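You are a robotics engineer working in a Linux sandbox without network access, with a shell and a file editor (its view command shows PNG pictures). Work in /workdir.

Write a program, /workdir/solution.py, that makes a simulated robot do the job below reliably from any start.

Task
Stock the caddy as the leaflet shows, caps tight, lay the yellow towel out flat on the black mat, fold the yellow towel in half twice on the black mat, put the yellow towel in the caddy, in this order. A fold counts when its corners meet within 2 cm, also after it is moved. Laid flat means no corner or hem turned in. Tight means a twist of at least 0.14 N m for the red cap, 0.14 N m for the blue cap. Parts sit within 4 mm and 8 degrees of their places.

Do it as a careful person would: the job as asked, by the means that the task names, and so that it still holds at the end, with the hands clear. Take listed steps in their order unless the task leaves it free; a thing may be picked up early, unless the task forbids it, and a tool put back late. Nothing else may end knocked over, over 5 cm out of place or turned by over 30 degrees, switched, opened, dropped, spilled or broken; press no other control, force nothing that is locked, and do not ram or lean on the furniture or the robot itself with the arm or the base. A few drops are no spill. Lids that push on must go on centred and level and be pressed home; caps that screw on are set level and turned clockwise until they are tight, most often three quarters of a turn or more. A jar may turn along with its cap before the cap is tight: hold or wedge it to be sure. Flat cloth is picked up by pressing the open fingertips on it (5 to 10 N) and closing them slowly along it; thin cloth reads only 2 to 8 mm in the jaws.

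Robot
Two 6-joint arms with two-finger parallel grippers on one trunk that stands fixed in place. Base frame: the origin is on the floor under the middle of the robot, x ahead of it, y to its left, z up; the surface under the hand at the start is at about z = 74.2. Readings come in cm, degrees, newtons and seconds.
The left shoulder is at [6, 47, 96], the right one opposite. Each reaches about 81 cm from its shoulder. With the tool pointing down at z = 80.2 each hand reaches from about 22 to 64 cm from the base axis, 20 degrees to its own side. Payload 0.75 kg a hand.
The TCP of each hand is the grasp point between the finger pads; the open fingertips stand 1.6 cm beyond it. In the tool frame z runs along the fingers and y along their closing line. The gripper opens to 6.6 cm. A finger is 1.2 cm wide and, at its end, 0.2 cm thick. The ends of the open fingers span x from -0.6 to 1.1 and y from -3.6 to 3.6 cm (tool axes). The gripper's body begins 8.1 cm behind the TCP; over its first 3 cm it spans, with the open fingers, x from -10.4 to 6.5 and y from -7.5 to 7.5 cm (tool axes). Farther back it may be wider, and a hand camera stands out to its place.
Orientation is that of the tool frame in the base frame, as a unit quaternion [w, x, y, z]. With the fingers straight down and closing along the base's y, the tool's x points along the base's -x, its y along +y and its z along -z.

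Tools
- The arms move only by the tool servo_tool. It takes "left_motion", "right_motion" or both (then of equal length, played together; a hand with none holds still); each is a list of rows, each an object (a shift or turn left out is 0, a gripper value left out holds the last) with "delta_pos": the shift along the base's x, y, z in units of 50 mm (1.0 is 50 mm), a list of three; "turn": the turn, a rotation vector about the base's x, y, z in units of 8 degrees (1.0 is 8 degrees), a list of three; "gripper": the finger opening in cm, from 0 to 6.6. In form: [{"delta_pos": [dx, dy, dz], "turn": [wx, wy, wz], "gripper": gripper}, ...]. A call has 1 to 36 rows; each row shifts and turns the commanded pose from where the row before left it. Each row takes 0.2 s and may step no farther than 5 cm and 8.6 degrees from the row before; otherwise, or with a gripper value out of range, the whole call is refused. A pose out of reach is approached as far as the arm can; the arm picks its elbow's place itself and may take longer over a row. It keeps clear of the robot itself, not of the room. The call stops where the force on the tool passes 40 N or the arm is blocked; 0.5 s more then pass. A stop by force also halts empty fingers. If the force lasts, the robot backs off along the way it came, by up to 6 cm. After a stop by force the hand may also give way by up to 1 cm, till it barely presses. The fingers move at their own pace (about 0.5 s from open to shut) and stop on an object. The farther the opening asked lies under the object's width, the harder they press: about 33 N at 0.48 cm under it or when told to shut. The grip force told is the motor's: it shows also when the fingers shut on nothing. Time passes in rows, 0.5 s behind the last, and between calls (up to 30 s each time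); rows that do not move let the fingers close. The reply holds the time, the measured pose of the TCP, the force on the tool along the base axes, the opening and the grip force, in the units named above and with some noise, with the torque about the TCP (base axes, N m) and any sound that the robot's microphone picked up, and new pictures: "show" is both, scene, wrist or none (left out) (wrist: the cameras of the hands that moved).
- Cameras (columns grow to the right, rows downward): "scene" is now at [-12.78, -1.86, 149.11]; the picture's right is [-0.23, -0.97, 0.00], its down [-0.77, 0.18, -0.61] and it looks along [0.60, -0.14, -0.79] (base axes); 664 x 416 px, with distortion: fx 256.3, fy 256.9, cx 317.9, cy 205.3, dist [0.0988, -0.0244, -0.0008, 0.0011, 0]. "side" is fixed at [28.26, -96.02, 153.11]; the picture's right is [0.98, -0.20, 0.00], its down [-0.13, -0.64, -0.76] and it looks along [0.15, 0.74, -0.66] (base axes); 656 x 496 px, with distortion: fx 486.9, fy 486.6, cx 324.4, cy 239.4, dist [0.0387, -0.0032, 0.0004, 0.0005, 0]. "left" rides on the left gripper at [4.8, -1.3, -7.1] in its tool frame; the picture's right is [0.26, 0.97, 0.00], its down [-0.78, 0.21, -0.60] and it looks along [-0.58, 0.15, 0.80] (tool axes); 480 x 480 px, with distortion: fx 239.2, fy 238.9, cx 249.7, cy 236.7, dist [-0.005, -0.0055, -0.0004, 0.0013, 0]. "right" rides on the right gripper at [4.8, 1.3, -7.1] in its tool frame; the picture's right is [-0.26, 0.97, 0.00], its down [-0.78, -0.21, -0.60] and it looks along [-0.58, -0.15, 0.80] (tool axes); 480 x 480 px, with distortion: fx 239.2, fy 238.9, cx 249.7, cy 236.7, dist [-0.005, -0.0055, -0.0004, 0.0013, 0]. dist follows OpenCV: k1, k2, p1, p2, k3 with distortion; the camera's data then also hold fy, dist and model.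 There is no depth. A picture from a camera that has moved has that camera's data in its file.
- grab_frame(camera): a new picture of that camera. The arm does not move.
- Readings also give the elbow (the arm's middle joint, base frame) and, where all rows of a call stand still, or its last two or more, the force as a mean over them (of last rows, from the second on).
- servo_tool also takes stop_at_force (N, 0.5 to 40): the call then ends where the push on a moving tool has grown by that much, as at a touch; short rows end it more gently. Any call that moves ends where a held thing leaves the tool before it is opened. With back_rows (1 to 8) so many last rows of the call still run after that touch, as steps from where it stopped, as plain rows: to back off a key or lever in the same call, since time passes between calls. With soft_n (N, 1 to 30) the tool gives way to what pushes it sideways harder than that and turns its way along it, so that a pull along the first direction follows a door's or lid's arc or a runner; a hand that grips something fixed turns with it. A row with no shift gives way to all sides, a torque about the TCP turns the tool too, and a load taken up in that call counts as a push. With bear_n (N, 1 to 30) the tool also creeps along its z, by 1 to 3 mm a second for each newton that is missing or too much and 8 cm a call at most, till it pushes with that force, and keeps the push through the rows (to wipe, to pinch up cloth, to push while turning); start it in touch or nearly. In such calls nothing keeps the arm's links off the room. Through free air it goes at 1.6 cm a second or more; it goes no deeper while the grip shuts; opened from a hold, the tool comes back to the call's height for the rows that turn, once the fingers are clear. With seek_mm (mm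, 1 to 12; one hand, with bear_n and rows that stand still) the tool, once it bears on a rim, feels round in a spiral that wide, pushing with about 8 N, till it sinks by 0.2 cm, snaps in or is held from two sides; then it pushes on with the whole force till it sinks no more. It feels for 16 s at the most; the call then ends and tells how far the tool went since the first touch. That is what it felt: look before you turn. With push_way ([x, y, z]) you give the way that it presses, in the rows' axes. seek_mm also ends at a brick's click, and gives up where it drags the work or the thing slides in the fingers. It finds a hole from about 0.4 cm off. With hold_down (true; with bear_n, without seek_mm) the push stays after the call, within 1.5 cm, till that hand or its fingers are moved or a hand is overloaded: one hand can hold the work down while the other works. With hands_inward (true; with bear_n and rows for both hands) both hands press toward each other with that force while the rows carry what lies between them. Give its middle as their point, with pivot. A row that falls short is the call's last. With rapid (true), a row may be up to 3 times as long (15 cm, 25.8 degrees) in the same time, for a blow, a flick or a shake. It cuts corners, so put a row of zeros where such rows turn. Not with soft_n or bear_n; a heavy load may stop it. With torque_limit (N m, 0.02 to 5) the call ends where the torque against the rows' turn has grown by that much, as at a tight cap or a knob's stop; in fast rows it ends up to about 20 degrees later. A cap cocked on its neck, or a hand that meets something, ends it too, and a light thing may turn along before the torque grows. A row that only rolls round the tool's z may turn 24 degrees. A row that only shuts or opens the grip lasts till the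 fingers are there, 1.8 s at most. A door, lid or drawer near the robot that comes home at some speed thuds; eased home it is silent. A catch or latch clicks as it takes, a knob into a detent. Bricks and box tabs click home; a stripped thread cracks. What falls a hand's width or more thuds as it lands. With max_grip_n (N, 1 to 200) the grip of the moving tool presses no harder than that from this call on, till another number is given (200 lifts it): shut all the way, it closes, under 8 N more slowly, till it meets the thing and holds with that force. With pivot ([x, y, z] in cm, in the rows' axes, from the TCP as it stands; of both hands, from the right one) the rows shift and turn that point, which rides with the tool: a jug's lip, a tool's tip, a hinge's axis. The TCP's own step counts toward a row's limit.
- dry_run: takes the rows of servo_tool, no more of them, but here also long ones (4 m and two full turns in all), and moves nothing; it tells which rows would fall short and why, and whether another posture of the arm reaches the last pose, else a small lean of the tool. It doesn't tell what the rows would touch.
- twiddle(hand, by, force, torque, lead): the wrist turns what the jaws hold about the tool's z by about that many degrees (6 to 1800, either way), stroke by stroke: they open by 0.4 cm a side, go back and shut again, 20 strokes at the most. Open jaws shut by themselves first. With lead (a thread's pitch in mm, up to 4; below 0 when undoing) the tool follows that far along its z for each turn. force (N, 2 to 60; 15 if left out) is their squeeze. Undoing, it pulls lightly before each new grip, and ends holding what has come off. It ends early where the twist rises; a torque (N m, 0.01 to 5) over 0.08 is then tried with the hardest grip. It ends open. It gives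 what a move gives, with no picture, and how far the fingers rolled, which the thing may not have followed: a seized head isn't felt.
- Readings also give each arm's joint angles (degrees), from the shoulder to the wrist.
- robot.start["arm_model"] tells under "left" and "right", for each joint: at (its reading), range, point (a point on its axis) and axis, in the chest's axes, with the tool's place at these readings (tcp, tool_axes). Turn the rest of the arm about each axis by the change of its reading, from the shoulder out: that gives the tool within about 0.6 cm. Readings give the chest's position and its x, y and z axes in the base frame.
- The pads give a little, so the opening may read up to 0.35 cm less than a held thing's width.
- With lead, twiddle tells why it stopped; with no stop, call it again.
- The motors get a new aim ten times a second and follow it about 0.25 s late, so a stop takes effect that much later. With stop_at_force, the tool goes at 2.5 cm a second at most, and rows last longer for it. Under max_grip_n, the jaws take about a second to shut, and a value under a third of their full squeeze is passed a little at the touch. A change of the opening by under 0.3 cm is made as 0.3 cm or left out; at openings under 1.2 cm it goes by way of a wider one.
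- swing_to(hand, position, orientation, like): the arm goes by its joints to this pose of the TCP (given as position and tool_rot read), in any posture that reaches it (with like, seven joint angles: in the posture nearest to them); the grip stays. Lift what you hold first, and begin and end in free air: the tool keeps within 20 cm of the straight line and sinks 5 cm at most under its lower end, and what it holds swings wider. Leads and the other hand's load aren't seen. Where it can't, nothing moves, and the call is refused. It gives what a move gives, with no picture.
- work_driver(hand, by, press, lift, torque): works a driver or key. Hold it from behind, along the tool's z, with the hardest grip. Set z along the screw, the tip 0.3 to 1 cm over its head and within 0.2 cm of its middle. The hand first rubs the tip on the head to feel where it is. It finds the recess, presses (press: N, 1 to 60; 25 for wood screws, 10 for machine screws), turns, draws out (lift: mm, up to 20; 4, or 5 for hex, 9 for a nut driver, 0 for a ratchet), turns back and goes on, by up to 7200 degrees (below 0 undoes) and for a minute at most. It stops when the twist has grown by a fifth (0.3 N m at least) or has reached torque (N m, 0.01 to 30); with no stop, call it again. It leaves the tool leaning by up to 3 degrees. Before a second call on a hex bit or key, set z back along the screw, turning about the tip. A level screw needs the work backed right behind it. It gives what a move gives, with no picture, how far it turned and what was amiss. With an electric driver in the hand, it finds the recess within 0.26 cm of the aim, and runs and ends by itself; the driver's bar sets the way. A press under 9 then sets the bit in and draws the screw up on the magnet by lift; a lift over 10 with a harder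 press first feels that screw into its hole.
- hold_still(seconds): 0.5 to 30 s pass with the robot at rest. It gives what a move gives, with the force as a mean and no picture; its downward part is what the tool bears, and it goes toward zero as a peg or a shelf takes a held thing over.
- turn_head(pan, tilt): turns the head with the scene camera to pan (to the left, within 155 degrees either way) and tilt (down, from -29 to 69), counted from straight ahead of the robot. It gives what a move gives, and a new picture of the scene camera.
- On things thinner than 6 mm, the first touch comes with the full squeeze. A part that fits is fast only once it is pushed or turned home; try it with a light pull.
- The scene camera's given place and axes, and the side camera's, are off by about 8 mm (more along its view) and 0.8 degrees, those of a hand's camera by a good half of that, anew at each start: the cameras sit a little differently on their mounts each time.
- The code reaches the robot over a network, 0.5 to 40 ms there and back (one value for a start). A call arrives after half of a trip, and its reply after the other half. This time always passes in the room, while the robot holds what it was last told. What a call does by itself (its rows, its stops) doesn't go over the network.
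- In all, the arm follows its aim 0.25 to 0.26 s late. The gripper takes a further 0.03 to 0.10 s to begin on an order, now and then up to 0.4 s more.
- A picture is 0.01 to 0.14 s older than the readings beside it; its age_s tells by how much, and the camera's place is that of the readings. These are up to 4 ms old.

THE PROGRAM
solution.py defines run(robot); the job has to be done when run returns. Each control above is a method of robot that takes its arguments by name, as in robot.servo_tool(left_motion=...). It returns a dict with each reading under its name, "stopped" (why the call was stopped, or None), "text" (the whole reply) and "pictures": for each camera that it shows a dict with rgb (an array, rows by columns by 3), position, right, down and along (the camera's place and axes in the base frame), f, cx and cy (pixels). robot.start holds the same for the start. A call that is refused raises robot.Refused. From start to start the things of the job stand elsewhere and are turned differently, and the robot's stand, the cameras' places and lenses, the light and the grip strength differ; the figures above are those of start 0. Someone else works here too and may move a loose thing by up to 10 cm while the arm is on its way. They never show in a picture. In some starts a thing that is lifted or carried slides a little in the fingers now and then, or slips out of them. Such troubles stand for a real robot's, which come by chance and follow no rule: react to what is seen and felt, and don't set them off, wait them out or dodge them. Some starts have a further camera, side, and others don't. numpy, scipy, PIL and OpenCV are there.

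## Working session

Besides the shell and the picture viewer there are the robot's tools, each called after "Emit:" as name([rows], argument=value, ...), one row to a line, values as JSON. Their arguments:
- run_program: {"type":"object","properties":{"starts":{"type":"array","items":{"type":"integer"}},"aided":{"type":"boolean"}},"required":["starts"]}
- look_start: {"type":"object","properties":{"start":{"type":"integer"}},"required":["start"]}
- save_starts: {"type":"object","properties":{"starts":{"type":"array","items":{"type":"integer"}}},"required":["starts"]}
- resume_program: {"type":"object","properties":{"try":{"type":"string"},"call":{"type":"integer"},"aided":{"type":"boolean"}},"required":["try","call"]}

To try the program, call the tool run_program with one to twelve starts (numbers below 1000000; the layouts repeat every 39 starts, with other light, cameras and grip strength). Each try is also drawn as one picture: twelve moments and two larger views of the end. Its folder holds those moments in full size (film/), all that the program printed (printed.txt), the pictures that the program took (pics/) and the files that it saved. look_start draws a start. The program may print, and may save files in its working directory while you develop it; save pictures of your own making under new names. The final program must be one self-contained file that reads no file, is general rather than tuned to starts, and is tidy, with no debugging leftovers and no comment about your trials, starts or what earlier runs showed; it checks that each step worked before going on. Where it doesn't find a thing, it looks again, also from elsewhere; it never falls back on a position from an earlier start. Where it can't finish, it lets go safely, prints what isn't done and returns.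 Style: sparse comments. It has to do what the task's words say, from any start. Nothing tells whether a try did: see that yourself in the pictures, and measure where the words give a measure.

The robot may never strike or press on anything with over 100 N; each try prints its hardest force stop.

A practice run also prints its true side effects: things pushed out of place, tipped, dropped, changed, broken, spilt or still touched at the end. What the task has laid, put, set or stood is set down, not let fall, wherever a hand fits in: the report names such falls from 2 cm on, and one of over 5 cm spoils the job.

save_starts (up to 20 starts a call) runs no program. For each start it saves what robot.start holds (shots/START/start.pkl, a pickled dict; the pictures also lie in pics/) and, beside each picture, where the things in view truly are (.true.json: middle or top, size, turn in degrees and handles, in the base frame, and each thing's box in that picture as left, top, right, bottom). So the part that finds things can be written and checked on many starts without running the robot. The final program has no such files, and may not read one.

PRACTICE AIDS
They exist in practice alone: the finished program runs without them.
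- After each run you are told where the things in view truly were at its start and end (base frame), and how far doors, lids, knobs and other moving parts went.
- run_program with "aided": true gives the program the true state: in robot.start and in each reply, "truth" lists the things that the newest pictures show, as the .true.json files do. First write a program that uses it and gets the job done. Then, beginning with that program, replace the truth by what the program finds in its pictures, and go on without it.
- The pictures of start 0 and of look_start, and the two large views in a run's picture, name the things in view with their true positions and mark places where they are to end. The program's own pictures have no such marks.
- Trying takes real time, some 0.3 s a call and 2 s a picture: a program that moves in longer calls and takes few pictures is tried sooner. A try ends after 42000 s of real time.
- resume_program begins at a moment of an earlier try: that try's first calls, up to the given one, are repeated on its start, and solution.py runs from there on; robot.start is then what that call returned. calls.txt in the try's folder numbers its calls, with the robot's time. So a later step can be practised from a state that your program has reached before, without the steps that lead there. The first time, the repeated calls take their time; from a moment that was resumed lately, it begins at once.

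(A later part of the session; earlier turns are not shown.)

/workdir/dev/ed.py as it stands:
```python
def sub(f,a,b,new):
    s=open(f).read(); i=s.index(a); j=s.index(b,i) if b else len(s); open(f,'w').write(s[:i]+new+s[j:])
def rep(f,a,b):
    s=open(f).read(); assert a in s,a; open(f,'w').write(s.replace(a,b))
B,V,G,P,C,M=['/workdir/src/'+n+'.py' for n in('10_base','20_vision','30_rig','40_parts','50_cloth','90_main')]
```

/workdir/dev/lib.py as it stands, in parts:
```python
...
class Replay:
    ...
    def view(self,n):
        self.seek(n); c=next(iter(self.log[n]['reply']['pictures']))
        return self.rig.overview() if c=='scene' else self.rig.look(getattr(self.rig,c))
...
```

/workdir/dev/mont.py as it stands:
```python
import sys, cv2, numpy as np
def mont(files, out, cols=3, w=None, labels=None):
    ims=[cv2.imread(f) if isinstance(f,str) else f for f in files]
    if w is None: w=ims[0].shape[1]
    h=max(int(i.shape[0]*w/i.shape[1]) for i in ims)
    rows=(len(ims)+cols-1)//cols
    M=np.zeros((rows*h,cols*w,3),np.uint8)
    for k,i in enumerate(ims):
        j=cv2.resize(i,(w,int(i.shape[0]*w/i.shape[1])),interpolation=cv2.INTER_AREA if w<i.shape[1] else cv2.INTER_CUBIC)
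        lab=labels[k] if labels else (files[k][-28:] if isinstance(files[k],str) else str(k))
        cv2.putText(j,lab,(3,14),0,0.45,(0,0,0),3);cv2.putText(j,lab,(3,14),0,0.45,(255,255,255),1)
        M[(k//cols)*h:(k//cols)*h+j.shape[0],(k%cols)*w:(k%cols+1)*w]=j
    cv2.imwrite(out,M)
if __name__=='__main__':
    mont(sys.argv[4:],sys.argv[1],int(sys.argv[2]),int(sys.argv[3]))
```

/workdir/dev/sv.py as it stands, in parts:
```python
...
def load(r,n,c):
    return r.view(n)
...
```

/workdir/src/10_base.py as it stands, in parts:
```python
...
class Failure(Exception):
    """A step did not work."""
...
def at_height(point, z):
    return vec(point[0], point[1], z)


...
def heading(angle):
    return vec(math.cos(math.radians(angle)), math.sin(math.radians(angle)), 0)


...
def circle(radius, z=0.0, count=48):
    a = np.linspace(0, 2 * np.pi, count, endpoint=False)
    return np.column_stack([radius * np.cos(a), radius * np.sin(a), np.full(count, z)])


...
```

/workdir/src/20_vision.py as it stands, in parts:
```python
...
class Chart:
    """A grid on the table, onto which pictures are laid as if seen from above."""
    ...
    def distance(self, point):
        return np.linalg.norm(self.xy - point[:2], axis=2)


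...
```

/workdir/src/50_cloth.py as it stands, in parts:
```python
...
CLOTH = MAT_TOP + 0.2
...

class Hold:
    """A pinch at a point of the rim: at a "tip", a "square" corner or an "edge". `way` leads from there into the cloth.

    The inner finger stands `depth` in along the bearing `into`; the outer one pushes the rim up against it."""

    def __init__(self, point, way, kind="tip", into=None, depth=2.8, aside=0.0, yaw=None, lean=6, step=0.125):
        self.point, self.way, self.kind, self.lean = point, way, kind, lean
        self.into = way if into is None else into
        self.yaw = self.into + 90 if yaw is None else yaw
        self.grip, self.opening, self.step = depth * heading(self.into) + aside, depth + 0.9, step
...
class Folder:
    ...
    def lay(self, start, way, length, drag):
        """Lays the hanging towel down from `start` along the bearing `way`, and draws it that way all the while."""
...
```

```bash
cd /workdir && cat src/10_base.py src/30_rig.py
```

```text
"""Stocks the caddy, then lays out, folds and stows the towel. Centimetres, degrees, newtons."""
import math
from collections import namedtuple
from contextlib import suppress
from itertools import product

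import cv2
import numpy as np
from scipy.ndimage import map_coordinates
from scipy.optimize import least_squares
from scipy.spatial.transform import Rotation

TABLE, MAT_TOP, CADDY_TOP, CADDY_FLOOR = 74.0, 74.2, 77.65, 74.4
MAT_SIZE = (42.0, 44.0)
RING_INNER, RING_OUTER, RING_SPACING, RINGS_TO_BAY = 2.514, 3.175, 11.58, 14.47
BOTTLE_RADIUS, NECK_RADIUS, MOUTH_RADIUS = 2.4, 1.7, 1.45
BOTTLE_HEIGHT, SHOULDER_HEIGHT, LABEL_HEIGHT = 8.6, 6.3, 5.85
CAP_RADIUS, CAP_HEIGHT = 2.1, 1.6
COLOURS = ("red", "blue")

UPPER_ARM, FOREARM, HAND, UPPER_ARM_BEND = 30.58, 30.0, 19.97, 11.25
FULL_REACH, WIDE_OPEN = 79.0, 6.6
JOINT_SLACK = np.array([0.15, 0.9, 0.6, 0.0, 0.3, 0.1])
UP = np.array([0.0, 0.0, 1.0])
DOWN = [0, 0, -1]
TIP = np.array([0.3, 0.0, 1.6])
# One finger's outline as its camera sees it: tool frame, y counted from the pad.
FINGER = np.array([[1.264, 1.41, -1.0], [0.827, 0.016, 1.6], [-0.211, 0.0, 1.6], [-1.109, 0.24, -1.0]])
# The gripper's body and rail (tool frame), and the edge (x, z) of the robot's platform that they must stay clear of.
BODY = np.array([[x, y, z] for x, z in ((-10.4, -8.1), (6.5, -8.1), (0, -5.1)) for y in (-7.5, 7.5)])
PLATFORM = (19.0, 82.0)


class Failure(Exception):
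    """A step did not work."""


# ---------------------------------------------------------------- geometry

def vec(*values):
    return np.array(values, float)


def norm(v):
    return float(np.linalg.norm(v))


def unit(v):
    return np.asarray(v, float) / max(norm(v), 1e-9)


def at_height(point, z):
    return vec(point[0], point[1], z)


def span(a, b):
    return math.hypot(a[0] - b[0], a[1] - b[1])


def heading(angle):
    return vec(math.cos(math.radians(angle)), math.sin(math.radians(angle)), 0)


def bearing(v):
    return math.degrees(math.atan2(v[1], v[0]))


def wrap(angle, period=360.0):
    return (angle + period / 2) % period - period / 2


def rot(x, y, z):
    return Rotation.from_rotvec([x, y, z], degrees=True).as_matrix()


def rotvec(matrix):
    return Rotation.from_matrix(matrix).as_rotvec(degrees=True)


def ramp(value, low, high):
    return np.clip((value - low) / (high - low), 0, 1)


def tool(yaw, lean=0.0):
    """Fingers down, their tips swung out by `lean` toward `yaw`; they close across that way."""
    return rot(0, 0, yaw) @ rot(0, -lean, 0) @ np.diag([-1.0, 1.0, -1.0])


def circle(radius, z=0.0, count=48):
    a = np.linspace(0, 2 * np.pi, count, endpoint=False)
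    return np.column_stack([radius * np.cos(a), radius * np.sin(a), np.full(count, z)])


def line(a, b, count, margin=0.04):
    return np.asarray(a, float) + np.subtract(b, a) * np.linspace(margin, 1 - margin, count)[:, None]


class Pose(namedtuple("Pose", "p R")):
    def at(self, local):
        return self.p + np.asarray(local) @ self.R.T

    def local(self, point):
        return (np.asarray(point) - self.p) @ self.R

    def carry(self, other):
        return Pose(self.at(other.p), self.R @ other.R)

    def relative(self, other):
        return Pose(self.local(other.p), self.R.T @ other.R)

    def shifted(self, shift):
        return Pose(self.p + shift, self.R)

    def raised(self, rise):
        return self.shifted(rise * UP)

    def nudged(self, change):
        return Pose(self.p + change[:3], rot(*change[3:]) @ self.R)

    def to(self, other):
        return np.r_[other.p - self.p, rotvec(other.R @ self.R.T)]


def placing(local, point, R):
    """The pose with axes R that brings its own point `local` to `point`."""
    return Pose(point - R @ local, R)


def upright(point, yaw=0.0):
    return Pose(np.asarray(point, float), rot(0, 0, yaw))


# ---------------------------------------------------------------- the robot

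def camera_pose(picture):
    axes = np.column_stack([picture["right"], picture["down"], picture["along"]])
    return Pose(vec(*picture["position"]), Rotation.from_matrix(axes).as_matrix())


class Arm:
    """`read` and `aim` are poses as the motors count them; all others are true poses."""

    def __init__(self, name, side):
        self.name, self.side, self.shoulder = name, side, vec(6, 47 * side, 96)
        self.offsets, self.drift = np.zeros(6), np.zeros(6)
        self.mount = self.cast = self.read = self.aim = self.width = None
        self.parked = Pose(vec(22, 54 * side, 106), tool(15 * side))

    def joints(self, pose):
        wrist = pose.p - HAND * pose.R[:, 2] - self.shoulder
        d = min(norm(wrist), UPPER_ARM + FOREARM - 1e-6)
        inner = math.degrees(math.acos((UPPER_ARM ** 2 + d * d - FOREARM ** 2) / (2 * UPPER_ARM * d)))
        bend = math.degrees(math.acos((d * d - UPPER_ARM ** 2 - FOREARM ** 2) / (2 * UPPER_ARM * FOREARM)))
        upper = math.degrees(math.atan2(math.hypot(*wrist[:2]), wrist[2])) - inner
        hand = (rot(0, 0, bearing(wrist)) @ rot(0, upper + bend, 0)).T @ pose.R
        roll, pitch = bearing(hand[:, 2]), math.degrees(math.acos(np.clip(hand[2, 2], -1, 1)))
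        if abs(roll) > 90:
            roll, pitch = wrap(roll + 180), -pitch
        twist = bearing(((rot(0, 0, roll) @ rot(0, pitch, 0)).T @ hand)[:, 0])
        return vec(bearing(wrist), upper - UPPER_ARM_BEND, bend + UPPER_ARM_BEND, roll, pitch, twist)

    def forward(self, q):
        upper, fore = (rot(0, 0, q[0]) @ rot(0, angle, 0) for angle in (q[1] + UPPER_ARM_BEND, q[1] + q[2]))
        R = fore @ rot(0, 0, q[3]) @ rot(0, q[4], 0) @ rot(0, 0, q[5])
        return Pose(self.shoulder + UPPER_ARM * upper[:, 2] + FOREARM * fore[:, 2] + HAND * R[:, 2], R)

    @property
    def pose(self):
        return self.forward(self.joints(self.read) + self.offsets)

    def reaches(self, pose):
        q, clear = self.joints(pose), not (pose.at(BODY)[:, [0, 2]] < PLATFORM).all(1).any()
        return clear and -95 < q[1] < 66 and 32 < q[2] < 165 and 12 < q[4] < 120 and abs(q[5]) < 165

    def outward(self, point):
        return bearing(point - self.shoulder)

    def facing(self, point, lean=0.0, turn=0.0, local=0 * TIP, slant=0 * UP):
        """The pose with `local` at `point` and the lean nearest to `lean` that is in reach."""
        way = self.outward(point)
        for angle in lean + np.array(sorted(range(-16, 96, 2), key=abs)):
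            tilt = slant + angle * heading(way)
            pose = placing(local, point, rot(*np.cross(tilt, UP)) @ tool(way + turn))
            if self.reaches(pose):
                return pose
        raise Failure(f"the {self.name} hand can't reach that far")

    def standing(self, point, yaw, best=6, into=0.0, dip=0.0):
        """The pose with both fingertips at `point` that faces as nearly `yaw` as the reach allows, and its cost.

        It is tilted by `dip`, so that the finger toward the bearing `into` stands higher than the other."""
        options = [(abs(wrap(turn, 180)) + 0.8 * abs(lean - best) + 20 * (abs(turn) > 90), turn, lean)
                   for turn in range(-180, 180, 10) for lean in range(-30, 37, 3)
                   if abs(wrap(yaw + turn - self.outward(point))) < 150]
        for cost, turn, lean in sorted(options):
            pose = placing(TIP, point, rot(*dip * heading(into - 90)) @ tool(yaw + turn, lean))
            if self.reaches(pose) and self.reaches(pose.raised(7)):
                return pose, cost
        return None, math.inf


class Rig:
    def __init__(self, robot):
        self.robot = robot
        self.arms = self.left, self.right = Arm("left", 1), Arm("right", -1)
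        self.scene_error, self.scene_cast = np.zeros(6), None
        self.note(robot.start)
        for arm in self.arms:
            arm.aim = arm.read

    def note(self, reply):
        for arm in self.arms:
            w, x, y, z = reply[arm.name + "_tool_rot"]
            arm.read = Pose(vec(*reply[arm.name + "_position"]), Rotation.from_quat([x, y, z, w]).as_matrix())
            arm.width = reply[arm.name + "_grip_width"]
        return reply

    def play(self, rows, **options):
        count = len(next(iter(rows.values())))
        for first in range(0, count, 36):
            motions = {arm.name + "_motion": rows[arm][first:first + 36] for arm in rows}
            reply = self.note(self.robot.servo_tool(**motions, **options))
            LOG[-1]["aim"] = {arm.name: tuple(arm.aim) for arm in self.arms}  #dbg
            if reply["stopped"]:
                break
        for arm in rows:
            if reply["stopped"] or f"{arm.name} hand out of reach" in reply["text"]:
                note("RESYNC", arm.name, reply["stopped"] or [s for s in reply["text"].split("\n") if "out of reach" in s])  #dbg
                arm.aim = arm.read
            elif "bear_n" in options:
                arm.aim = Pose(at_height(arm.aim.p, arm.read.p[2]), arm.aim.R)
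        return reply

    def command(self, paths, step=4.5, grip=None, **options):
        """Takes the arms, in step with each other, through poses as the motors count them."""
        rows = {arm: [] for arm in paths}
        for goals in zip(*paths.values()):
            legs = [(goal.p - arm.aim.p, rotvec(goal.R @ arm.aim.R.T)) for arm, goal in zip(paths, goals)]
            sweep = 24.0 if options.get("rapid") else 8.4
            count = max(max(1, math.ceil(norm(shift) / step), math.ceil(norm(turn) / sweep)) for shift, turn in legs)
            for arm, goal, (shift, turn) in zip(paths, goals, legs):
                row = {"delta_pos": (shift / count / 5).tolist(), "turn": (turn / count / 8).tolist()}
                if grip is not None:
                    row["gripper"] = grip
                rows[arm] += [row] * count
                way = arm.joints(goal) - arm.joints(arm.aim)
                arm.aim, arm.drift = goal, np.clip(arm.drift + way / (JOINT_SLACK + 0.01), -1, 1)
        reply = self.play(rows, **options)
        if reply["stopped"] and not {"bear_n", "torque_limit", "stop_at_force"} & set(options):
            raise Failure(reply["stopped"])
        return reply

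    def move(self, paths, **options):
        return self.command({arm: [arm.forward(arm.joints(pose) - arm.offsets) for pose in path]
                             for arm, path in paths.items()}, **options)

    def steer(self, goals, **options):
        """Moves each joint by what is left of its way, and by its slack where it turns round."""
        aims = {}
        for arm, goal in goals.items():
            way = arm.joints(goal) - arm.offsets - arm.joints(arm.read)
            slack = JOINT_SLACK * (np.sign(way) - arm.drift) * 0.6 * (abs(way) > 0.15)
            aims[arm] = [arm.forward(arm.joints(arm.aim) + way + slack)]
        return self.command(aims, **options)

    def descend(self, goals, *rises):
        for rise in rises:
            if rise == rises[-1] or any(arm.pose.p[2] > goal.p[2] + rise + 0.2 for arm, goal in goals.items()):
                self.steer({arm: goal.raised(rise) for arm, goal in goals.items()}, step=2.0)

    def settle(self, goals, tolerance, tries=3):
        for _ in range(tries):
            if max(norm(goal.p - arm.pose.p) for arm, goal in goals.items()) > tolerance:
                self.steer(goals)

    def travel(self, goals, height, **options):
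        """Up, across at no less than `height`, and down."""
        paths = {}
        for arm, goal in goals.items():
            start, end = (pose.raised(max(height - pose.p[2], 0)) for pose in (arm.pose, goal))
            start, end = (pose if arm.reaches(pose) else arm.facing(pose.p) for pose in (start, end))
            middle = Pose((start.p + end.p) / 2, arm.forward((arm.joints(start) + arm.joints(end)) / 2).R)
            paths[arm] = [start, middle, end, goal, goal]
        self.move(paths, **options)
        for arm in goals:
            arm.aim = arm.aim.nudged(0.5 * arm.aim.to(arm.read))

    def jaws(self, arms, *widths, **options):
        return self.play({arm: [{"gripper": float(width)} for width in widths] for arm in arms}, **options)

    def press(self, arms, force, rows, **options):
        return self.play({arm: [{"delta_pos": [0, 0, 0]}] * rows for arm in arms}, bear_n=force, push_way=DOWN, **options)

    def park(self, *arms, **options):
        goals = {arm: arm.parked for arm in arms if norm(arm.pose.p - arm.parked.p) > 4}
        if goals:
            self.travel(goals, 96, **options)

    def picture(self, camera):
        return self.robot.grab_frame(camera=camera)["pictures"][camera]

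    def look(self, arm, hide_fingers=True):
        view = View(self.picture(arm.name), arm.pose.carry(arm.mount), arm.cast)
        if hide_fingers:
            view.hide_fingers(arm.pose, arm.width)
        return view

    def overview(self):
        picture = self.picture("scene")
        return View(picture, camera_pose(picture).nudged(self.scene_error), self.scene_cast)

    def search(self, find, name):
        """Looks over the worktop from the head, then from the hands, till find(view) gives something."""
        self.park(*self.arms)
        found = find(self.overview())
        for arm, y in ((self.left, 30), (self.left, 8), (self.right, -18), (self.right, -48)):
            if found is None:
                self.travel({arm: arm.facing(vec(40, y, 106))}, 96)
                found = find(self.look(arm))
                self.park(arm)
        if found is None:
            raise Failure(f"the {name} is not in sight")
        return found

    def calibrate(self):
        """Finds the mat, and from its edges how far the joints and the cameras are off."""
        self.move({arm: [arm.pose.raised(8), arm.parked] for arm in self.arms}, grip=WIDE_OPEN)
        for pan, tilt in ((-25, 40), (15, 40), (-6, 48))[::-1]:
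            picture = self.note(self.robot.turn_head(pan=pan, tilt=tilt))["pictures"]["scene"]
            self.scene_cast = colour_cast(picture["rgb"])
            scene = View(picture, camera_pose(picture), self.scene_cast)
            mat = spot_mat(scene)
            if mat:
                break
        else:
            raise Failure("the black mat is not in sight")
        shots = [shot for arm in self.arms for shot in self.shots_of_mat(arm, mat)]

        def model(x):
            placed = upright(mat.p + vec(x[0], x[1], 0), x[2])
            edges = mat_edges(scene, placed, scene.pose.nudged(x[3:9]))
            for arm, q, view in shots:
                offsets = x[9:15] if arm is self.left else x[15:21]
                edges += mat_edges(view, placed, arm.forward(q + offsets).carry(arm.mount))
            return edges

        spread = [2, 2, 1.5] + [0.9] * 6 + [0.7, 1, 1, 1.5, 1.5, 4] * 2
        x, quality = fit_edges(model, spread, (40, 30, 20, 12, 7, 4, 3))
        note("cal", x, quality, mat.p + vec(x[0], x[1], 0) - truth("black mat", "top"))  #dbg
        self.scene_error, self.left.offsets, self.right.offsets = x[3:9], x[9:15], x[15:21]
        return upright(mat.p + vec(x[0], x[1], 0), x[2])

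    def shots_of_mat(self, arm, mat):
        taken = []
        for swing, turn, z in ((-8, 20, 101), (10, -20, 95), (0, 0, 90)):
            way = heading(arm.outward(mat.p) + swing * arm.side)
            point = at_height(arm.shoulder + way * min(span(mat.p, arm.shoulder) - 8, 50), z)
            self.travel({arm: arm.facing(point, -8, turn * arm.side)}, 96)
            taken.append((arm.read, self.picture(arm.name)))
        self.park(arm)
        read, picture = taken[0]
        rgb = np.mean([shot["rgb"] for _, shot in taken], 0).astype(np.uint8)
        arm.cast = colour_cast(np.vstack([shot["rgb"] for _, shot in taken]))
        arm.mount = fit_mount(View({**picture, "rgb": rgb}, read.relative(camera_pose(picture)), arm.cast), arm.width)
        note("mount", arm.name, arm.mount.p)  #dbg
        shots = []
        for read, picture in taken:
            view = View(picture, read.carry(arm.mount), arm.cast)
            view.hide_fingers(read, arm.width)
            shots.append((arm, arm.joints(read), view))
        return shots
```

```bash
cd /workdir && sed -n '/def fold_again/,/def stow/p' dev/cloth_v11.py; echo ------; cat dev/e25_.py; echo -----; cat dev/t67.py
```

```text
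    def fold_again(self, corners, ahead):
        """Takes the near end of the strip over onto the far one. The hands work close together, so they lean apart."""
        rig, (left, right) = self.rig, self.rig.arms
        along, across = heading(ahead), heading(ahead + 90)
        holds = {right: Hold(corners[0], ahead + 45, "square", ahead, 3.3, 2.6 * across, ahead + 90, 2),
                 left: Hold(corners[3], ahead - 45, "tip", ahead, 2.4, -1.0 * across, ahead - 90, 2, 33)}
        self.pinch({right: holds[right]})
        self.lead({right: [(at_height(self.held[right][0], CLOTH + 4), None)]})
        snap(self.rig, right, "lifted")  #dbg
        self.slants[right] = 34 * across
        self.lead({right: [(at_height(self.held[right][0], CLOTH + 3), ahead + 90)]})
        rig.steer({right: self.holding(right, *self.held[right])})
        snap(self.rig, right, "leant")  #dbg
        self.pinch({left: holds[left]})
        self.slants[left] = -self.slants[right]
        apart = max((holds[left].point + holds[left].grip - self.held[right][0]) @ across - 1, 10.0)
        draw = (max(self.near + 5, 33) - np.mean(corners, 0)[0]) * along
        mark, spine = Hold(corners[1] + draw, ahead + 135, "square"), np.mean(corners, 0) + draw
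        start = at_height(self.held[right][0] + ((spine - self.held[right][0]) @ along) * along, CLOTH)

        def over(point):
            return {left: [(point + apart * across, ahead - 90)], right: [(point, ahead + 90)]}

        for by, height in ((-10.5, 10.5), (-5, 12), (1, 12), (TOWEL / 2 - 6.5, 5.5)):
            self.lead(over(start + by * along + height * UP), 2.0)
            if height < 11: snap(self.rig, None, "over")  #dbg
        mark.find(rig.look(right))
        grip = holds[right].grip
        inset = (grip @ across + 0.2) * across - (grip @ along + 0.1) * along
        note("end", mark.point, grip, inset, apart)  #dbg
        self.lead(over(mark.point + inset + 3.5 * UP), 1.5)
        self.release(left, rise=1.6, lift=5.0)
        self.guide({left: fingertips(left) + vec(0, 10, 4)})
        rig.park(left)
        self.slants = {}
        self.lead({right: [(mark.point + inset + 3 * UP, ahead + 90)]}, 1.5)
        self.release(right, at={right: mark.point + inset}, rise=1.3, lift=5.0)
        self.iron({right: Stroke(mark.point + 0.8 * across, ahead - 20, 4.6)})

    def left_behind(self, arm):
        """How much cloth lies on the mat on the outer side of a lifted tuck."""
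        view, tip = self.rig.look(arm), fingertips(arm)
        view.hide(arm.pose.at(list(product((-1, 4.5), (-0.7, 0.7), (0, 2)))), 0)
        chart = Chart(tip - 9, tip + 9, 0.1)
        outside = (chart.xy - tip[:2]) @ arm.pose.R[:2, 0] > 0
        return chart.lay(view, view.share["yellow"], CLOTH)[outside].sum() * chart.cell ** 2

    def stow(self, corners, ahead, bay):
------
def finish2(rig, f, shift):
    left, right = rig.arms; ahead = 1.6; along, across = heading(ahead), heading(ahead + 90)
    f.held = {arm: (fingertips(arm), wrap(ahead + yaw - arm.outward(fingertips(arm)))) for arm, yaw in ((left, -90), (right, -45))}
    f.slants = {right: 34 * across, left: -34 * across}
    mark = vec(50.1, -22.3, CLOTH); end = mark + shift + 7.2 * heading(ahead + 135); point = end + 3.5 * UP
    f.lead({left: [(point + 10.2 * across + 1.5 * along, ahead - 90)], right: [(point, ahead - 45)]}, 1.5)
    f.release(left, rise=1.6, lift=5.0)
    f.guide({left: fingertips(left) + vec(-4, 8, 5)}); rig.park(left)
    f.slants = {right: 30 * heading(ahead + 135)}
    f.lead({right: [(end + 3.3 * UP, ahead - 45)]}, 1.5)
    f.release(right, at={right: end}, rise=2.0, opening=5.0)
    f.slants = {}
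    return mark, ahead

def stow2(f, corner, ahead, bay):
    rig, arm, way, length, slope = f.rig, f.rig.right, ahead - 45, 20.0, bay.R @ heading(-45)
    f.pinch({arm: Tuck(corner, way, "stack", 2.4, WIDE_OPEN, 0)})
    start, yaw = at_height(f.held[arm][0], CLOTH), bearing(-slope)
    f.lead({arm: [(start + 3 * heading(way) + 8 * UP, None), (start + 10 * heading(way) + (length + 7) * UP, None)]}, 2.0)
    f.lead({arm: [(bay.p - 14 * slope + (length + 7) * UP, yaw)] * 3}, 2.0); snap(rig, None, "hang")
    f.lead({arm: [(bay.p + by * slope + height * UP, yaw) for by, height in ((-13, length + 2.5), (-9.5, length + 0.5))]}, 1.5); snap(rig, None, "rim")
    f.lead({arm: [(bay.p + by * slope + height * UP, yaw) for by, height in ((-4, length - 2.5), (1.5, length - 7))]}, 1.5); snap(rig, None, "half")
    f.lead({arm: [(bay.p + by * slope + height * UP, yaw) for by, height in ((6.5, 7), (9.5, 2.5))]}, 1.5)
    f.release(arm, rise=0.7, opening=5.0)
    rig.travel({arm: arm.facing(bay.p - 2 * slope, 0, 30 * arm.side, vec(2, 0, 20))}, 88, grip=WIDE_OPEN); snap(rig, arm, "bay")

def go(rig, mat, f):
    mark, ahead = finish2(rig, f, vec(4.5, 1.0, 0))
    along, way = heading(ahead), ahead + 135
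    tip = f.sight(mark + 4.5 * along, way, 22)
    f.iron({rig.right: Stroke(tip, way + 180, 5.5)})
    tip = f.sight(tip, way, 22)
    f.slide(tip, mark + 1.5 * along, ahead)
    tip = f.sight(mark + 1.5 * along, way, 22)
    f.slide(tip, mark + 0.2 * along, ahead)
    tip = f.sight(mark, way, 22)
    shape, corners, ahead, sides = f.state()
    f.crease(corners[3], ahead - 90, ahead)
    f.crease(corners[3], ahead, ahead - 90)
    shape, corners, ahead, sides = f.state()
    stow2(f, corners[3], ahead, upright(vec(38.2, -44.5, CADDY_FLOOR)))
    print("\n".join(n[:170] for n in NOTES if n.split()[1] in ("@sight", "@slid", "@survey", "@hang", "@rim", "@half", "@bay", "FAIL")))
-----
import pickle,cv2,numpy as np,sys
S=pickle.load(open('/workdir/v/stacks.pkl','rb')); ims=[]; C=.05
thr=float(sys.argv[1]); R=int(sys.argv[2])
for o in S:
    im=o['im']; yel=(im[...,1]-im[...,0])>0.3*np.median((im[...,1]-im[...,0])[(im[...,1]-im[...,0])>40])
    g=np.log(im[...,1]+im[...,2]+8)
    e=0
    for blur in ((4,1),(1,4)):
        f=cv2.GaussianBlur(g,(0,0),sigmaX=blur[0],sigmaY=blur[1])
        size=(int(sys.argv[3]),1) if blur[0]==1 else (1,int(sys.argv[3]))
        e=np.maximum(e,cv2.morphologyEx(f,cv2.MORPH_BLACKHAT,np.ones(size[::-1],np.uint8)))
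    free=((e<thr)&yel).astype(np.uint8)
    k=cv2.getStructuringElement(cv2.MORPH_ELLIPSE,(2*R+1,)*2)
    core=cv2.erode(free,k); n,lab=cv2.connectedComponents(core)
    X,Y=np.meshgrid(o['low'][0]+C*np.arange(g.shape[0]),o['low'][1]+C*np.arange(g.shape[1]),indexing='ij')
    seed=(np.hypot(X-o['tip'][0]+6.5,Y-o['tip'][1]-6.5)<2.5)&(lab>0)
    top=cv2.dilate((lab==np.bincount(lab[seed]).argmax()).astype(np.uint8),k)>0
    i=np.argmax(np.where(top,X-Y,-1e9)); t=np.array([X.flat[i],Y.flat[i]])
    m=np.median(g[yel]); v=np.clip((np.exp(g-m)-0.45)*330,0,255).astype(np.uint8); v=cv2.cvtColor(v,cv2.COLOR_GRAY2BGR); v[top,0]//=2
    v=np.ascontiguousarray(v[::-1,::-1]); H=v.shape[0]; px=lambda q:(int(H-1-(q[1]-o['low'][1])/C),int(H-1-(q[0]-o['low'][0])/C))
    for p in o['true']:
        q=o['cam']+(p-o['cam'])*(74.7-o['cam'][2])/(p[2]-o['cam'][2]); cv2.circle(v,px(q),3,(0,0,255) if p[2]<75.3 else (255,0,0),-1)
    cv2.circle(v,px(t),5,(0,200,0),2)
    cv2.putText(v,f"{o['name'][:3]}_{o['name'][9:]}:{o['n']}",(3,12),0,.42,(0,255,255),1); ims.append(cv2.resize(v,(240,240)))
ims+=[0*ims[0]]*(-len(ims)%6)
cv2.imwrite('/workdir/v/a.png',np.vstack([np.hstack(ims[i:i+6]) for i in range(0,len(ims),6)]))
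```

```bash
cd /workdir && cat dev/t64.py; sed -n 1,110p src/20_vision.py; cat dev/lib.py | head -80; cat dev/stages.py
```

```text
# collects wrist views of four-layer stacks, rectified, with true corners
exec(open('/workdir/dev/lib.py').read())
import io,contextlib,ast
out=[]
for d in sorted(glob.glob('/workdir/runs/04[128]_start*')+glob.glob('/workdir/runs/050_start*')):
    name=os.path.basename(d); L=[l for l in open(d+'/notes.txt') if l.split()[0].isdigit()]
    last=None; picks=[]
    for l in L:
        if ' own [[' in l: last=np.array(ast.literal_eval(l.split(' own ')[1].split()[0]))
        w=l.split()
        if w[1]=='find' and w[2] in('stack','tip') and last is not None:
            sp=np.linalg.norm(last[:,None,:2]-last[None,:,:2],axis=2).max()
            p=np.array(list(map(float,l.split('[')[1].split(']')[0].split())))
            if sp<7 and np.linalg.norm(last[:,:2]-p[:2],axis=1).min()<3 and p[1]>-32: picks.append((int(w[0]),last,p))
    if not picks: continue
    with contextlib.redirect_stdout(io.StringIO()): r=Replay(name)
    for n,c,p in picks:
        if 'right' not in r.log[n]['reply']['pictures']: continue
        v=r.view(n); ch=Chart(p-vec(11,3,0),p+vec(3,11,0),0.05)
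        im=np.dstack([ch.lay(v,v.rgb[...,k].astype(np.float32),CLOTH+0.3) for k in (2,1,0)])
        out.append(dict(name=name,n=n,true=c,tip=p,low=ch.low,im=im,cam=v.pose.p,px=v.project(c) if hasattr(v,'project') else None))
pickle.dump(out,open('/workdir/v/stacks.pkl','wb')); print(len(out),[(o['name'][:3]+o['name'][9:],o['n']) for o in out])
# ---------------------------------------------------------------- pictures

def colour_cast(rgb):
    """The camera's tint, taken from the dark grey things in a picture."""
    pixels = cv2.blur(rgb, (3, 3)).reshape(-1, 3)[::5].astype(np.float32)
    tint = np.log(pixels + 4)
    tint -= tint.mean(1, keepdims=True)
    tint = tint[(pixels.mean(1) > 20) & (pixels.mean(1) < 100)]
    cast = np.zeros(3, np.float32)
    for tolerance in (0.2, 0.1, 0.06):
        cast = np.median(tint[abs(tint - cast).max(1) < tolerance], 0)
    return cast


class View:
    """A picture, the pose of its camera, and maps of how much each pixel is of each colour."""

    def __init__(self, picture, pose, cast):
        self.pose = pose
        self.K = np.array([[picture["f"], 0, picture["cx"]],
                           [0, picture.get("fy", picture["f"]), picture["cy"]], [0, 0, 1.0]])
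        self.dist = np.array(picture.get("dist", [0.0] * 5), float)
        rgb = cv2.GaussianBlur(picture["rgb"].astype(np.float32), (0, 0), 0.7)
        self.rgb = rgb = (rgb + 4) / np.exp(cast)
        self.clear = np.ones(rgb.shape[:2], np.float32)
        r, g, b = rgb[..., 0], rgb[..., 1], rgb[..., 2]
        warm, cool, light = np.log(r / g), np.log(b / g), rgb.mean(2)
        self.share = {
            "green": ramp(np.minimum(-0.55 * warm, -cool), 0.04, 0.11),
            "yellow": ramp(-cool, 0.3, 0.55) * ramp(warm, -0.2, -0.05) * ramp(warm, 0.65, 0.45),
            "red": ramp(warm, 0.2, 0.45) * ramp(cool, -0.55, -0.35),
            "blue": ramp(cool, 0.12, 0.28),
        }
        plain = 1 - np.minimum(sum(self.share.values()), 1)
        self.share["white"] = plain * ramp(light, 105, 140)
        self.share["dark"] = plain - self.share["white"]
        self.field = {"light": light, "white": rgb.min(2), "red": r - (g + b) / 2, "blue": b - (r + g) / 2,
                      "yellow": (r + g) / 2 - b, "not green": (r + b) / 2 - g, "shade": -light}

    def project(self, points, pose=None):
        c = (pose or self.pose).local(np.atleast_2d(points))
        depth = np.maximum(c[..., 2], 1e-3)
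        x, y = c[..., 0] / depth, c[..., 1] / depth
        k1, k2, p1, p2, k3 = self.dist
        r2 = np.minimum(x * x + y * y, 3.0)
        scale = 1 + r2 * (k1 + r2 * (k2 + r2 * k3))
        u = x * scale + 2 * p1 * x * y + p2 * (r2 + 2 * x * x)
        v = y * scale + p1 * (r2 + 2 * y * y) + 2 * p2 * x * y
        return np.stack([u * self.K[0, 0] + self.K[0, 2], v * self.K[1, 1] + self.K[1, 2]], -1)

    def rays(self, pixels):
        flat = cv2.undistortPointsIter(np.asarray(pixels, float).reshape(-1, 1, 2), self.K, self.dist,
                                       None, None, (3, 30, 1e-8)).reshape(-1, 2)
        return np.column_stack([flat, np.ones(len(flat))]) @ self.pose.R.T

    def on_plane(self, pixels, z):
        rays = self.rays(pixels)
        return self.pose.p + rays * ((z - self.pose.p[2]) / rays[:, 2])[:, None]

    def hide(self, points, margin):
        mask = np.zeros(self.clear.shape, np.uint8)
        pixels = np.clip(self.project(points), -4000, 4000).astype(np.int32)
        cv2.fillConvexPoly(mask, cv2.convexHull(pixels), 1)
        self.clear[cv2.dilate(mask, np.ones((2 * margin + 1,) * 2)) > 0] = 0

    def hide_fingers(self, hand, width):
        back = FINGER[[1, 2]] + 2.75 * (FINGER[[0, 3]] - FINGER[[1, 2]])
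        for side in (1, -1):
            self.hide(hand.at((np.vstack([FINGER, back]) + vec(0, width / 2, 0)) * vec(1, side, 1)), 4)


class Chart:
    """A grid on the table, onto which pictures are laid as if seen from above."""

    def __init__(self, low, high, cell):
        self.low, self.cell = vec(*low[:2]), cell
        axes = [np.arange(low[i], high[i], cell) for i in (0, 1)]
        self.xy = np.stack(np.meshgrid(*axes, indexing="ij"), -1)

    def lay(self, view, image, z):
        points = np.dstack([self.xy, np.full(self.xy.shape[:2], z)])
        pixels = np.clip(view.project(points), -9, 9999).astype(np.float32)
        return cv2.remap((image * view.clear).astype(np.float32), pixels, None, cv2.INTER_LINEAR)

    def mean(self, image, outer, inner=-1.0):
        reach = int(outer / self.cell) + 1
        radius = np.hypot(*np.mgrid[-reach:reach + 1, -reach:reach + 1]) * self.cell
        kernel = ((radius <= outer) & (radius > inner)).astype(np.float32)
        return cv2.filter2D(image, -1, kernel / kernel.sum(), borderType=cv2.BORDER_CONSTANT)

    def peak(self, score):
        index = np.unravel_index(score.argmax(), score.shape)
        return self.xy[index], float(score[index])

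    def distance(self, point):
        return np.linalg.norm(self.xy - point[:2], axis=2)


WORKTOP = Chart((14, -88), (72, 58), 0.4)


# ---------------------------------------------------------------- fitting outlines to edges

def outline(view, field, points, pose=None):
    """An edge with `field` high on its left, as (view, field, pixels, outward normals)."""
    pixels = view.project(points, pose)
    along = np.gradient(pixels, axis=0)
    along /= np.linalg.norm(along, axis=1, keepdims=True) + 1e-9
    return view, field, pixels, np.column_stack([-along[:, 1], along[:, 0]])

import sys, glob, pickle, json, os
sys.path.insert(0,'/workdir/dev')
from mont import mont
for _f in sorted(glob.glob('/workdir/src/[1-8]*.py')):
    exec(compile(open(_f).read(),_f,'exec'))
np.set_printoptions(suppress=True,precision=2,linewidth=200)
def rawpose(p): return Pose(np.array(p['position'],float),Rotation.from_matrix(np.column_stack([p['right'],p['down'],p['along']])).as_matrix())
def rawview(p): return View(p,rawpose(p),colour_cast(p['rgb']))
def shot(s): return pickle.load(open(f'/workdir/shots/{s}/start.pkl','rb'))
def truths(s,c='scene'): return {t['name']:t for t in json.load(open(f'/workdir/shots/{s}/pics/000_{c}.true.json'))['things']}
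def show(v): return np.ascontiguousarray(np.clip(v.rgb[...,::-1],0,255).astype(np.uint8))
def dots(im,px,col=(0,255,255),r=1):
    for a in np.asarray(px).reshape(-1,2):
        if abs(a).max()<5000: cv2.circle(im,(int(a[0]*16),int(a[1]*16)),r*12,col,-1,cv2.LINE_AA,4)
    return im
_run_=None
def run(robot): pass
exec(compile(open('/workdir/dev/foot.py').read(),'foot','exec'))
ECHO=True
class Replay:
    Refused=RuntimeError
    def __init__(self,name,quiet=True):
        global ECHO
        self.dir=f'/workdir/runs/{name}'; self.log=pickle.load(open(self.dir+'/log.pkl','rb')); self.n=0
        self.files={}
        for c in('left','right','scene','side'):
            ns=[n for n,e in enumerate(self.log) if c in e['reply']['pictures']]; fs=sorted(glob.glob(f'{self.dir}/pics/*_{c}.png'),key=lambda f:int(os.path.basename(f).split('_')[0]))
            assert len(ns)==len(fs),(c,len(ns),len(fs))
            for n,f in zip(ns,fs): self.files[n,c]=f
        self.start=self.reply(0); TRUTH.clear(); LOG.append({})
        self.rig=Rig(self); ECHO=not quiet
        f=self.dir+'/cal.pkl'
        if os.path.exists(f):
            d=pickle.load(open(f,'rb')); self.mat=Pose(*d['mat']); self.rig.scene_error,self.rig.scene_cast=d['scene']
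            for a in self.rig.arms: a.offsets,m,a.cast=d[a.name]; a.mount=Pose(*m)
        else:
            self.mat=self.rig.calibrate(); d={'mat':tuple(self.mat),'scene':(self.rig.scene_error,self.rig.scene_cast)}
            for a in self.rig.arms: d[a.name]=(a.offsets,tuple(a.mount),a.cast)
            pickle.dump(d,open(f,'wb'))
        ECHO=True
    def reply(self,n):
        r=dict(self.log[n]['reply']); r['pictures']={c:{**p,'rgb':np.ascontiguousarray(cv2.imread(self.files[n,c])[...,::-1])} for c,p in r['pictures'].items()}
        for t in r.get('truth') or []: TRUTH[t['name']]=t
        return r
    def __getattr__(self,name):
        def call(**k):
            self.n+=1; LOG.append({}); return self.reply(self.n)
        return call
    def seek(self,n):
        """state just before call n"""
        k=n-1
        while 'left_position' not in self.log[k]['reply']: k-=1
        self.rig.note(self.log[k]['reply']); self.n=n-1
        for e in self.log[:n]:
            for t in e['reply'].get('truth') or []: TRUTH[t['name']]=t
    def view(self,n):
        self.seek(n); c=next(iter(self.log[n]['reply']['pictures']))
        return self.rig.overview() if c=='scene' else self.rig.look(getattr(self.rig,c))
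    def grabs(self,cam=None): return [n for n,e in enumerate(self.log) if e['call']=='grab_frame' and cam in(None,e['args']['camera'])]
def draw(v,edges,col=(0,255,255),im=None):
    im=show(v) if im is None else im
    for e in edges: dots(im,e[2],col)
    return im
def crops(run,items,cols=4,size=(400,300)):
    r=Replay(run); ims=[]
    for it in items:
        n,box=(it,None) if isinstance(it,int) else it
        (c,f),=[(c,f) for (k,c),f in r.files.items() if k==n]
        im=cv2.imread(f); box=box or {'scene':(220,160,480,355),'side':(150,130,470,370)}.get(c,(0,0,480,360))
        im=cv2.resize(im[box[1]:box[3],box[0]:box[2]],size,interpolation=cv2.INTER_CUBIC); cv2.putText(im,f'{n} {c}',(4,14),0,.5,(255,255,255),1); ims.append(im)
    ims+=[0*ims[0]]*(-len(ims)%cols)
    cv2.imwrite('/workdir/v/a.png',np.vstack([np.hstack(ims[i:i+cols]) for i in range(0,len(ims),cols)]))
import sys,re,json,glob,numpy as np,itertools
np.set_printoptions(precision=1,suppress=True,linewidth=200)
def own(l):
    m=re.search(r'own (\[\[.*\]\])',l); return np.array(json.loads(m.group(1))) if m else None
for d in sorted(glob.glob(f'runs/{sys.argv[1]}_start*'),key=lambda s:int(s.split('start')[1])):
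    L=open(d+'/notes.txt').read().split('\n'); S=[i for i,l in enumerate(L) if '@survey' in l]
    ends=[i for i,l in enumerate(L) if ' ends ' in l]
    out=d.split('start')[1]+':'
    for e in ends:
        flat=L[max(i for i in S if i<e)]; out+=f" flat@{flat.split()[0]} {flat.split()[4]}"
        nx=[i for i in S if i>e]
        c=own(L[nx[0]]); o=np.argsort(c[:,0]); near,far=o[:2],o[2:]
        # held (top) corners: those high at @over
        ov=own(L[max(i for i in range(e) if '@over' in L[i])]); key=lambda k:ov[k,2]
        near=sorted(near,key=key); far=sorted(far,key=key)
        out+=f" | f1 near {(c[near[1]]-c[near[0]])[:2]} far {(c[far[1]]-c[far[0]])[:2]}"
        order=[far[0],far[1],near[1],near[0]]
        e2=[i for i,l in enumerate(L) if (' end ' in l or '@end' in l) and i>e]
        if e2 and len(nx)>1 and e2[0]<nx[1]:
            c=own(L[nx[1]])[order]; sp=max(np.linalg.norm((a-b)[:2]) for a,b in itertools.combinations(c,2))
            out+=f" | f2@{L[nx[1]].split()[0]} {sp:.1f} {(c[1]-c[0])[:2]}{(c[2]-c[0])[:2]}{(c[3]-c[0])[:2]} z{c[:,2].max():.1f}"
            p=[l for l in L[nx[1]:] if '@peeled' in l]
            if p:
                c=own(p[0])[order]; out+=f" | peel {float(p[0].split()[2]):.1f} {c[:,2]-74}"
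            if len(nx)>2:
                c=own(L[nx[2]])[order]; sp=max(np.linalg.norm((a-b)[:2]) for a,b in itertools.combinations(c,2)); out+=f" | end {sp:.1f}"
    print(out)
```

```bash
cd /workdir && cp src/50_cloth.py dev/cloth_v14a.py && cat > /tmp/e.py <<'EOF'
exec(open('/workdir/dev/ed.py').read())
rep(C,'''class Hold:
''','''def top_corner(view, tip, way):
    """The topmost of the corners that lie at `tip`: the thin shadows of its edges fence it in."""
    middle, z = tip + 5 * heading(way), CLOTH + 0.3
    chart = Chart(middle - 8, middle + 8, 0.05)
    light, paint = np.log(chart.lay(view, view.rgb[..., :2].sum(2), z) + 8), chart.lay(view, view.field["yellow"], z)
    free, disc = paint > 0.3 * np.percentile(paint, 85), cv2.getStructuringElement(cv2.MORPH_ELLIPSE, (11, 11))
    for axis, (blur_x, blur_y), size in ((0, (4, 1), (11, 1)), (1, (1, 4), (1, 11))):
        smooth = cv2.GaussianBlur(light, (0, 0), blur_x, sigmaY=blur_y)
        free &= (cv2.morphologyEx(smooth, cv2.MORPH_BLACKHAT, np.ones(size)) < 0.035) & (abs(np.gradient(smooth, axis=axis)) < 0.04)
    patches = cv2.connectedComponents(cv2.erode(free.astype(np.uint8), disc))[1]
    seeds = patches[(chart.distance(tip + 9 * heading(way)) < 2.5) & (patches > 0)]
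    if not seeds.size:
        raise Failure("the towel's corners are not in sight")
    top = chart.xy[cv2.dilate((patches == np.bincount(seeds).argmax()).astype(np.uint8), disc) > 0]
    return at_height(top[(top @ heading(way)[:2]).argmin()], CLOTH)


class Hold:
''')
EOF
python3 /tmp/e.py
cat > dev/t68.py <<'EOF'
exec(open('/workdir/dev/lib.py').read())
import io,contextlib
S=pickle.load(open('/workdir/v/stacks.pkl','rb')); R={}; ims=[]
for o in S:
    if o['name'] not in R:
        with contextlib.redirect_stdout(io.StringIO()): R={o['name']:Replay(o['name'])}
    v=R[o['name']].view(o['n']); t=top_corner(v,o['tip'],135)
    im=np.clip(o['im']*180/np.percentile(o['im'][...,2],80),0,255).astype(np.uint8); im=np.ascontiguousarray(im[::-1,::-1]); H=im.shape[0]; Cc=.05
    px=lambda q:(int(H-1-(q[1]-o['low'][1])/Cc),int(H-1-(q[0]-o['low'][0])/Cc))
    for p in o['true']:
        q=o['cam']+(p-o['cam'])*(74.7-o['cam'][2])/(p[2]-o['cam'][2]); cv2.circle(im,px(q),3,(0,0,255) if p[2]<75.3 else (255,0,0),-1)
    cv2.circle(im,px(t),6,(0,200,0),2); cv2.putText(im,f"{o['name'][:3]}_{o['name'][9:]}:{o['n']}",(3,12),0,.42,(255,255,255),1); ims.append(cv2.resize(im,(200,200)))
ims+=[0*ims[0]]*(-len(ims)%7)
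cv2.imwrite('/workdir/v/a.png',np.vstack([np.hstack(ims[i:i+7]) for i in range(0,len(ims),7)]))
EOF
time python3 dev/t68.py
```

```text
real	0m4.694s
user	0m4.147s
sys	0m0.421s
```

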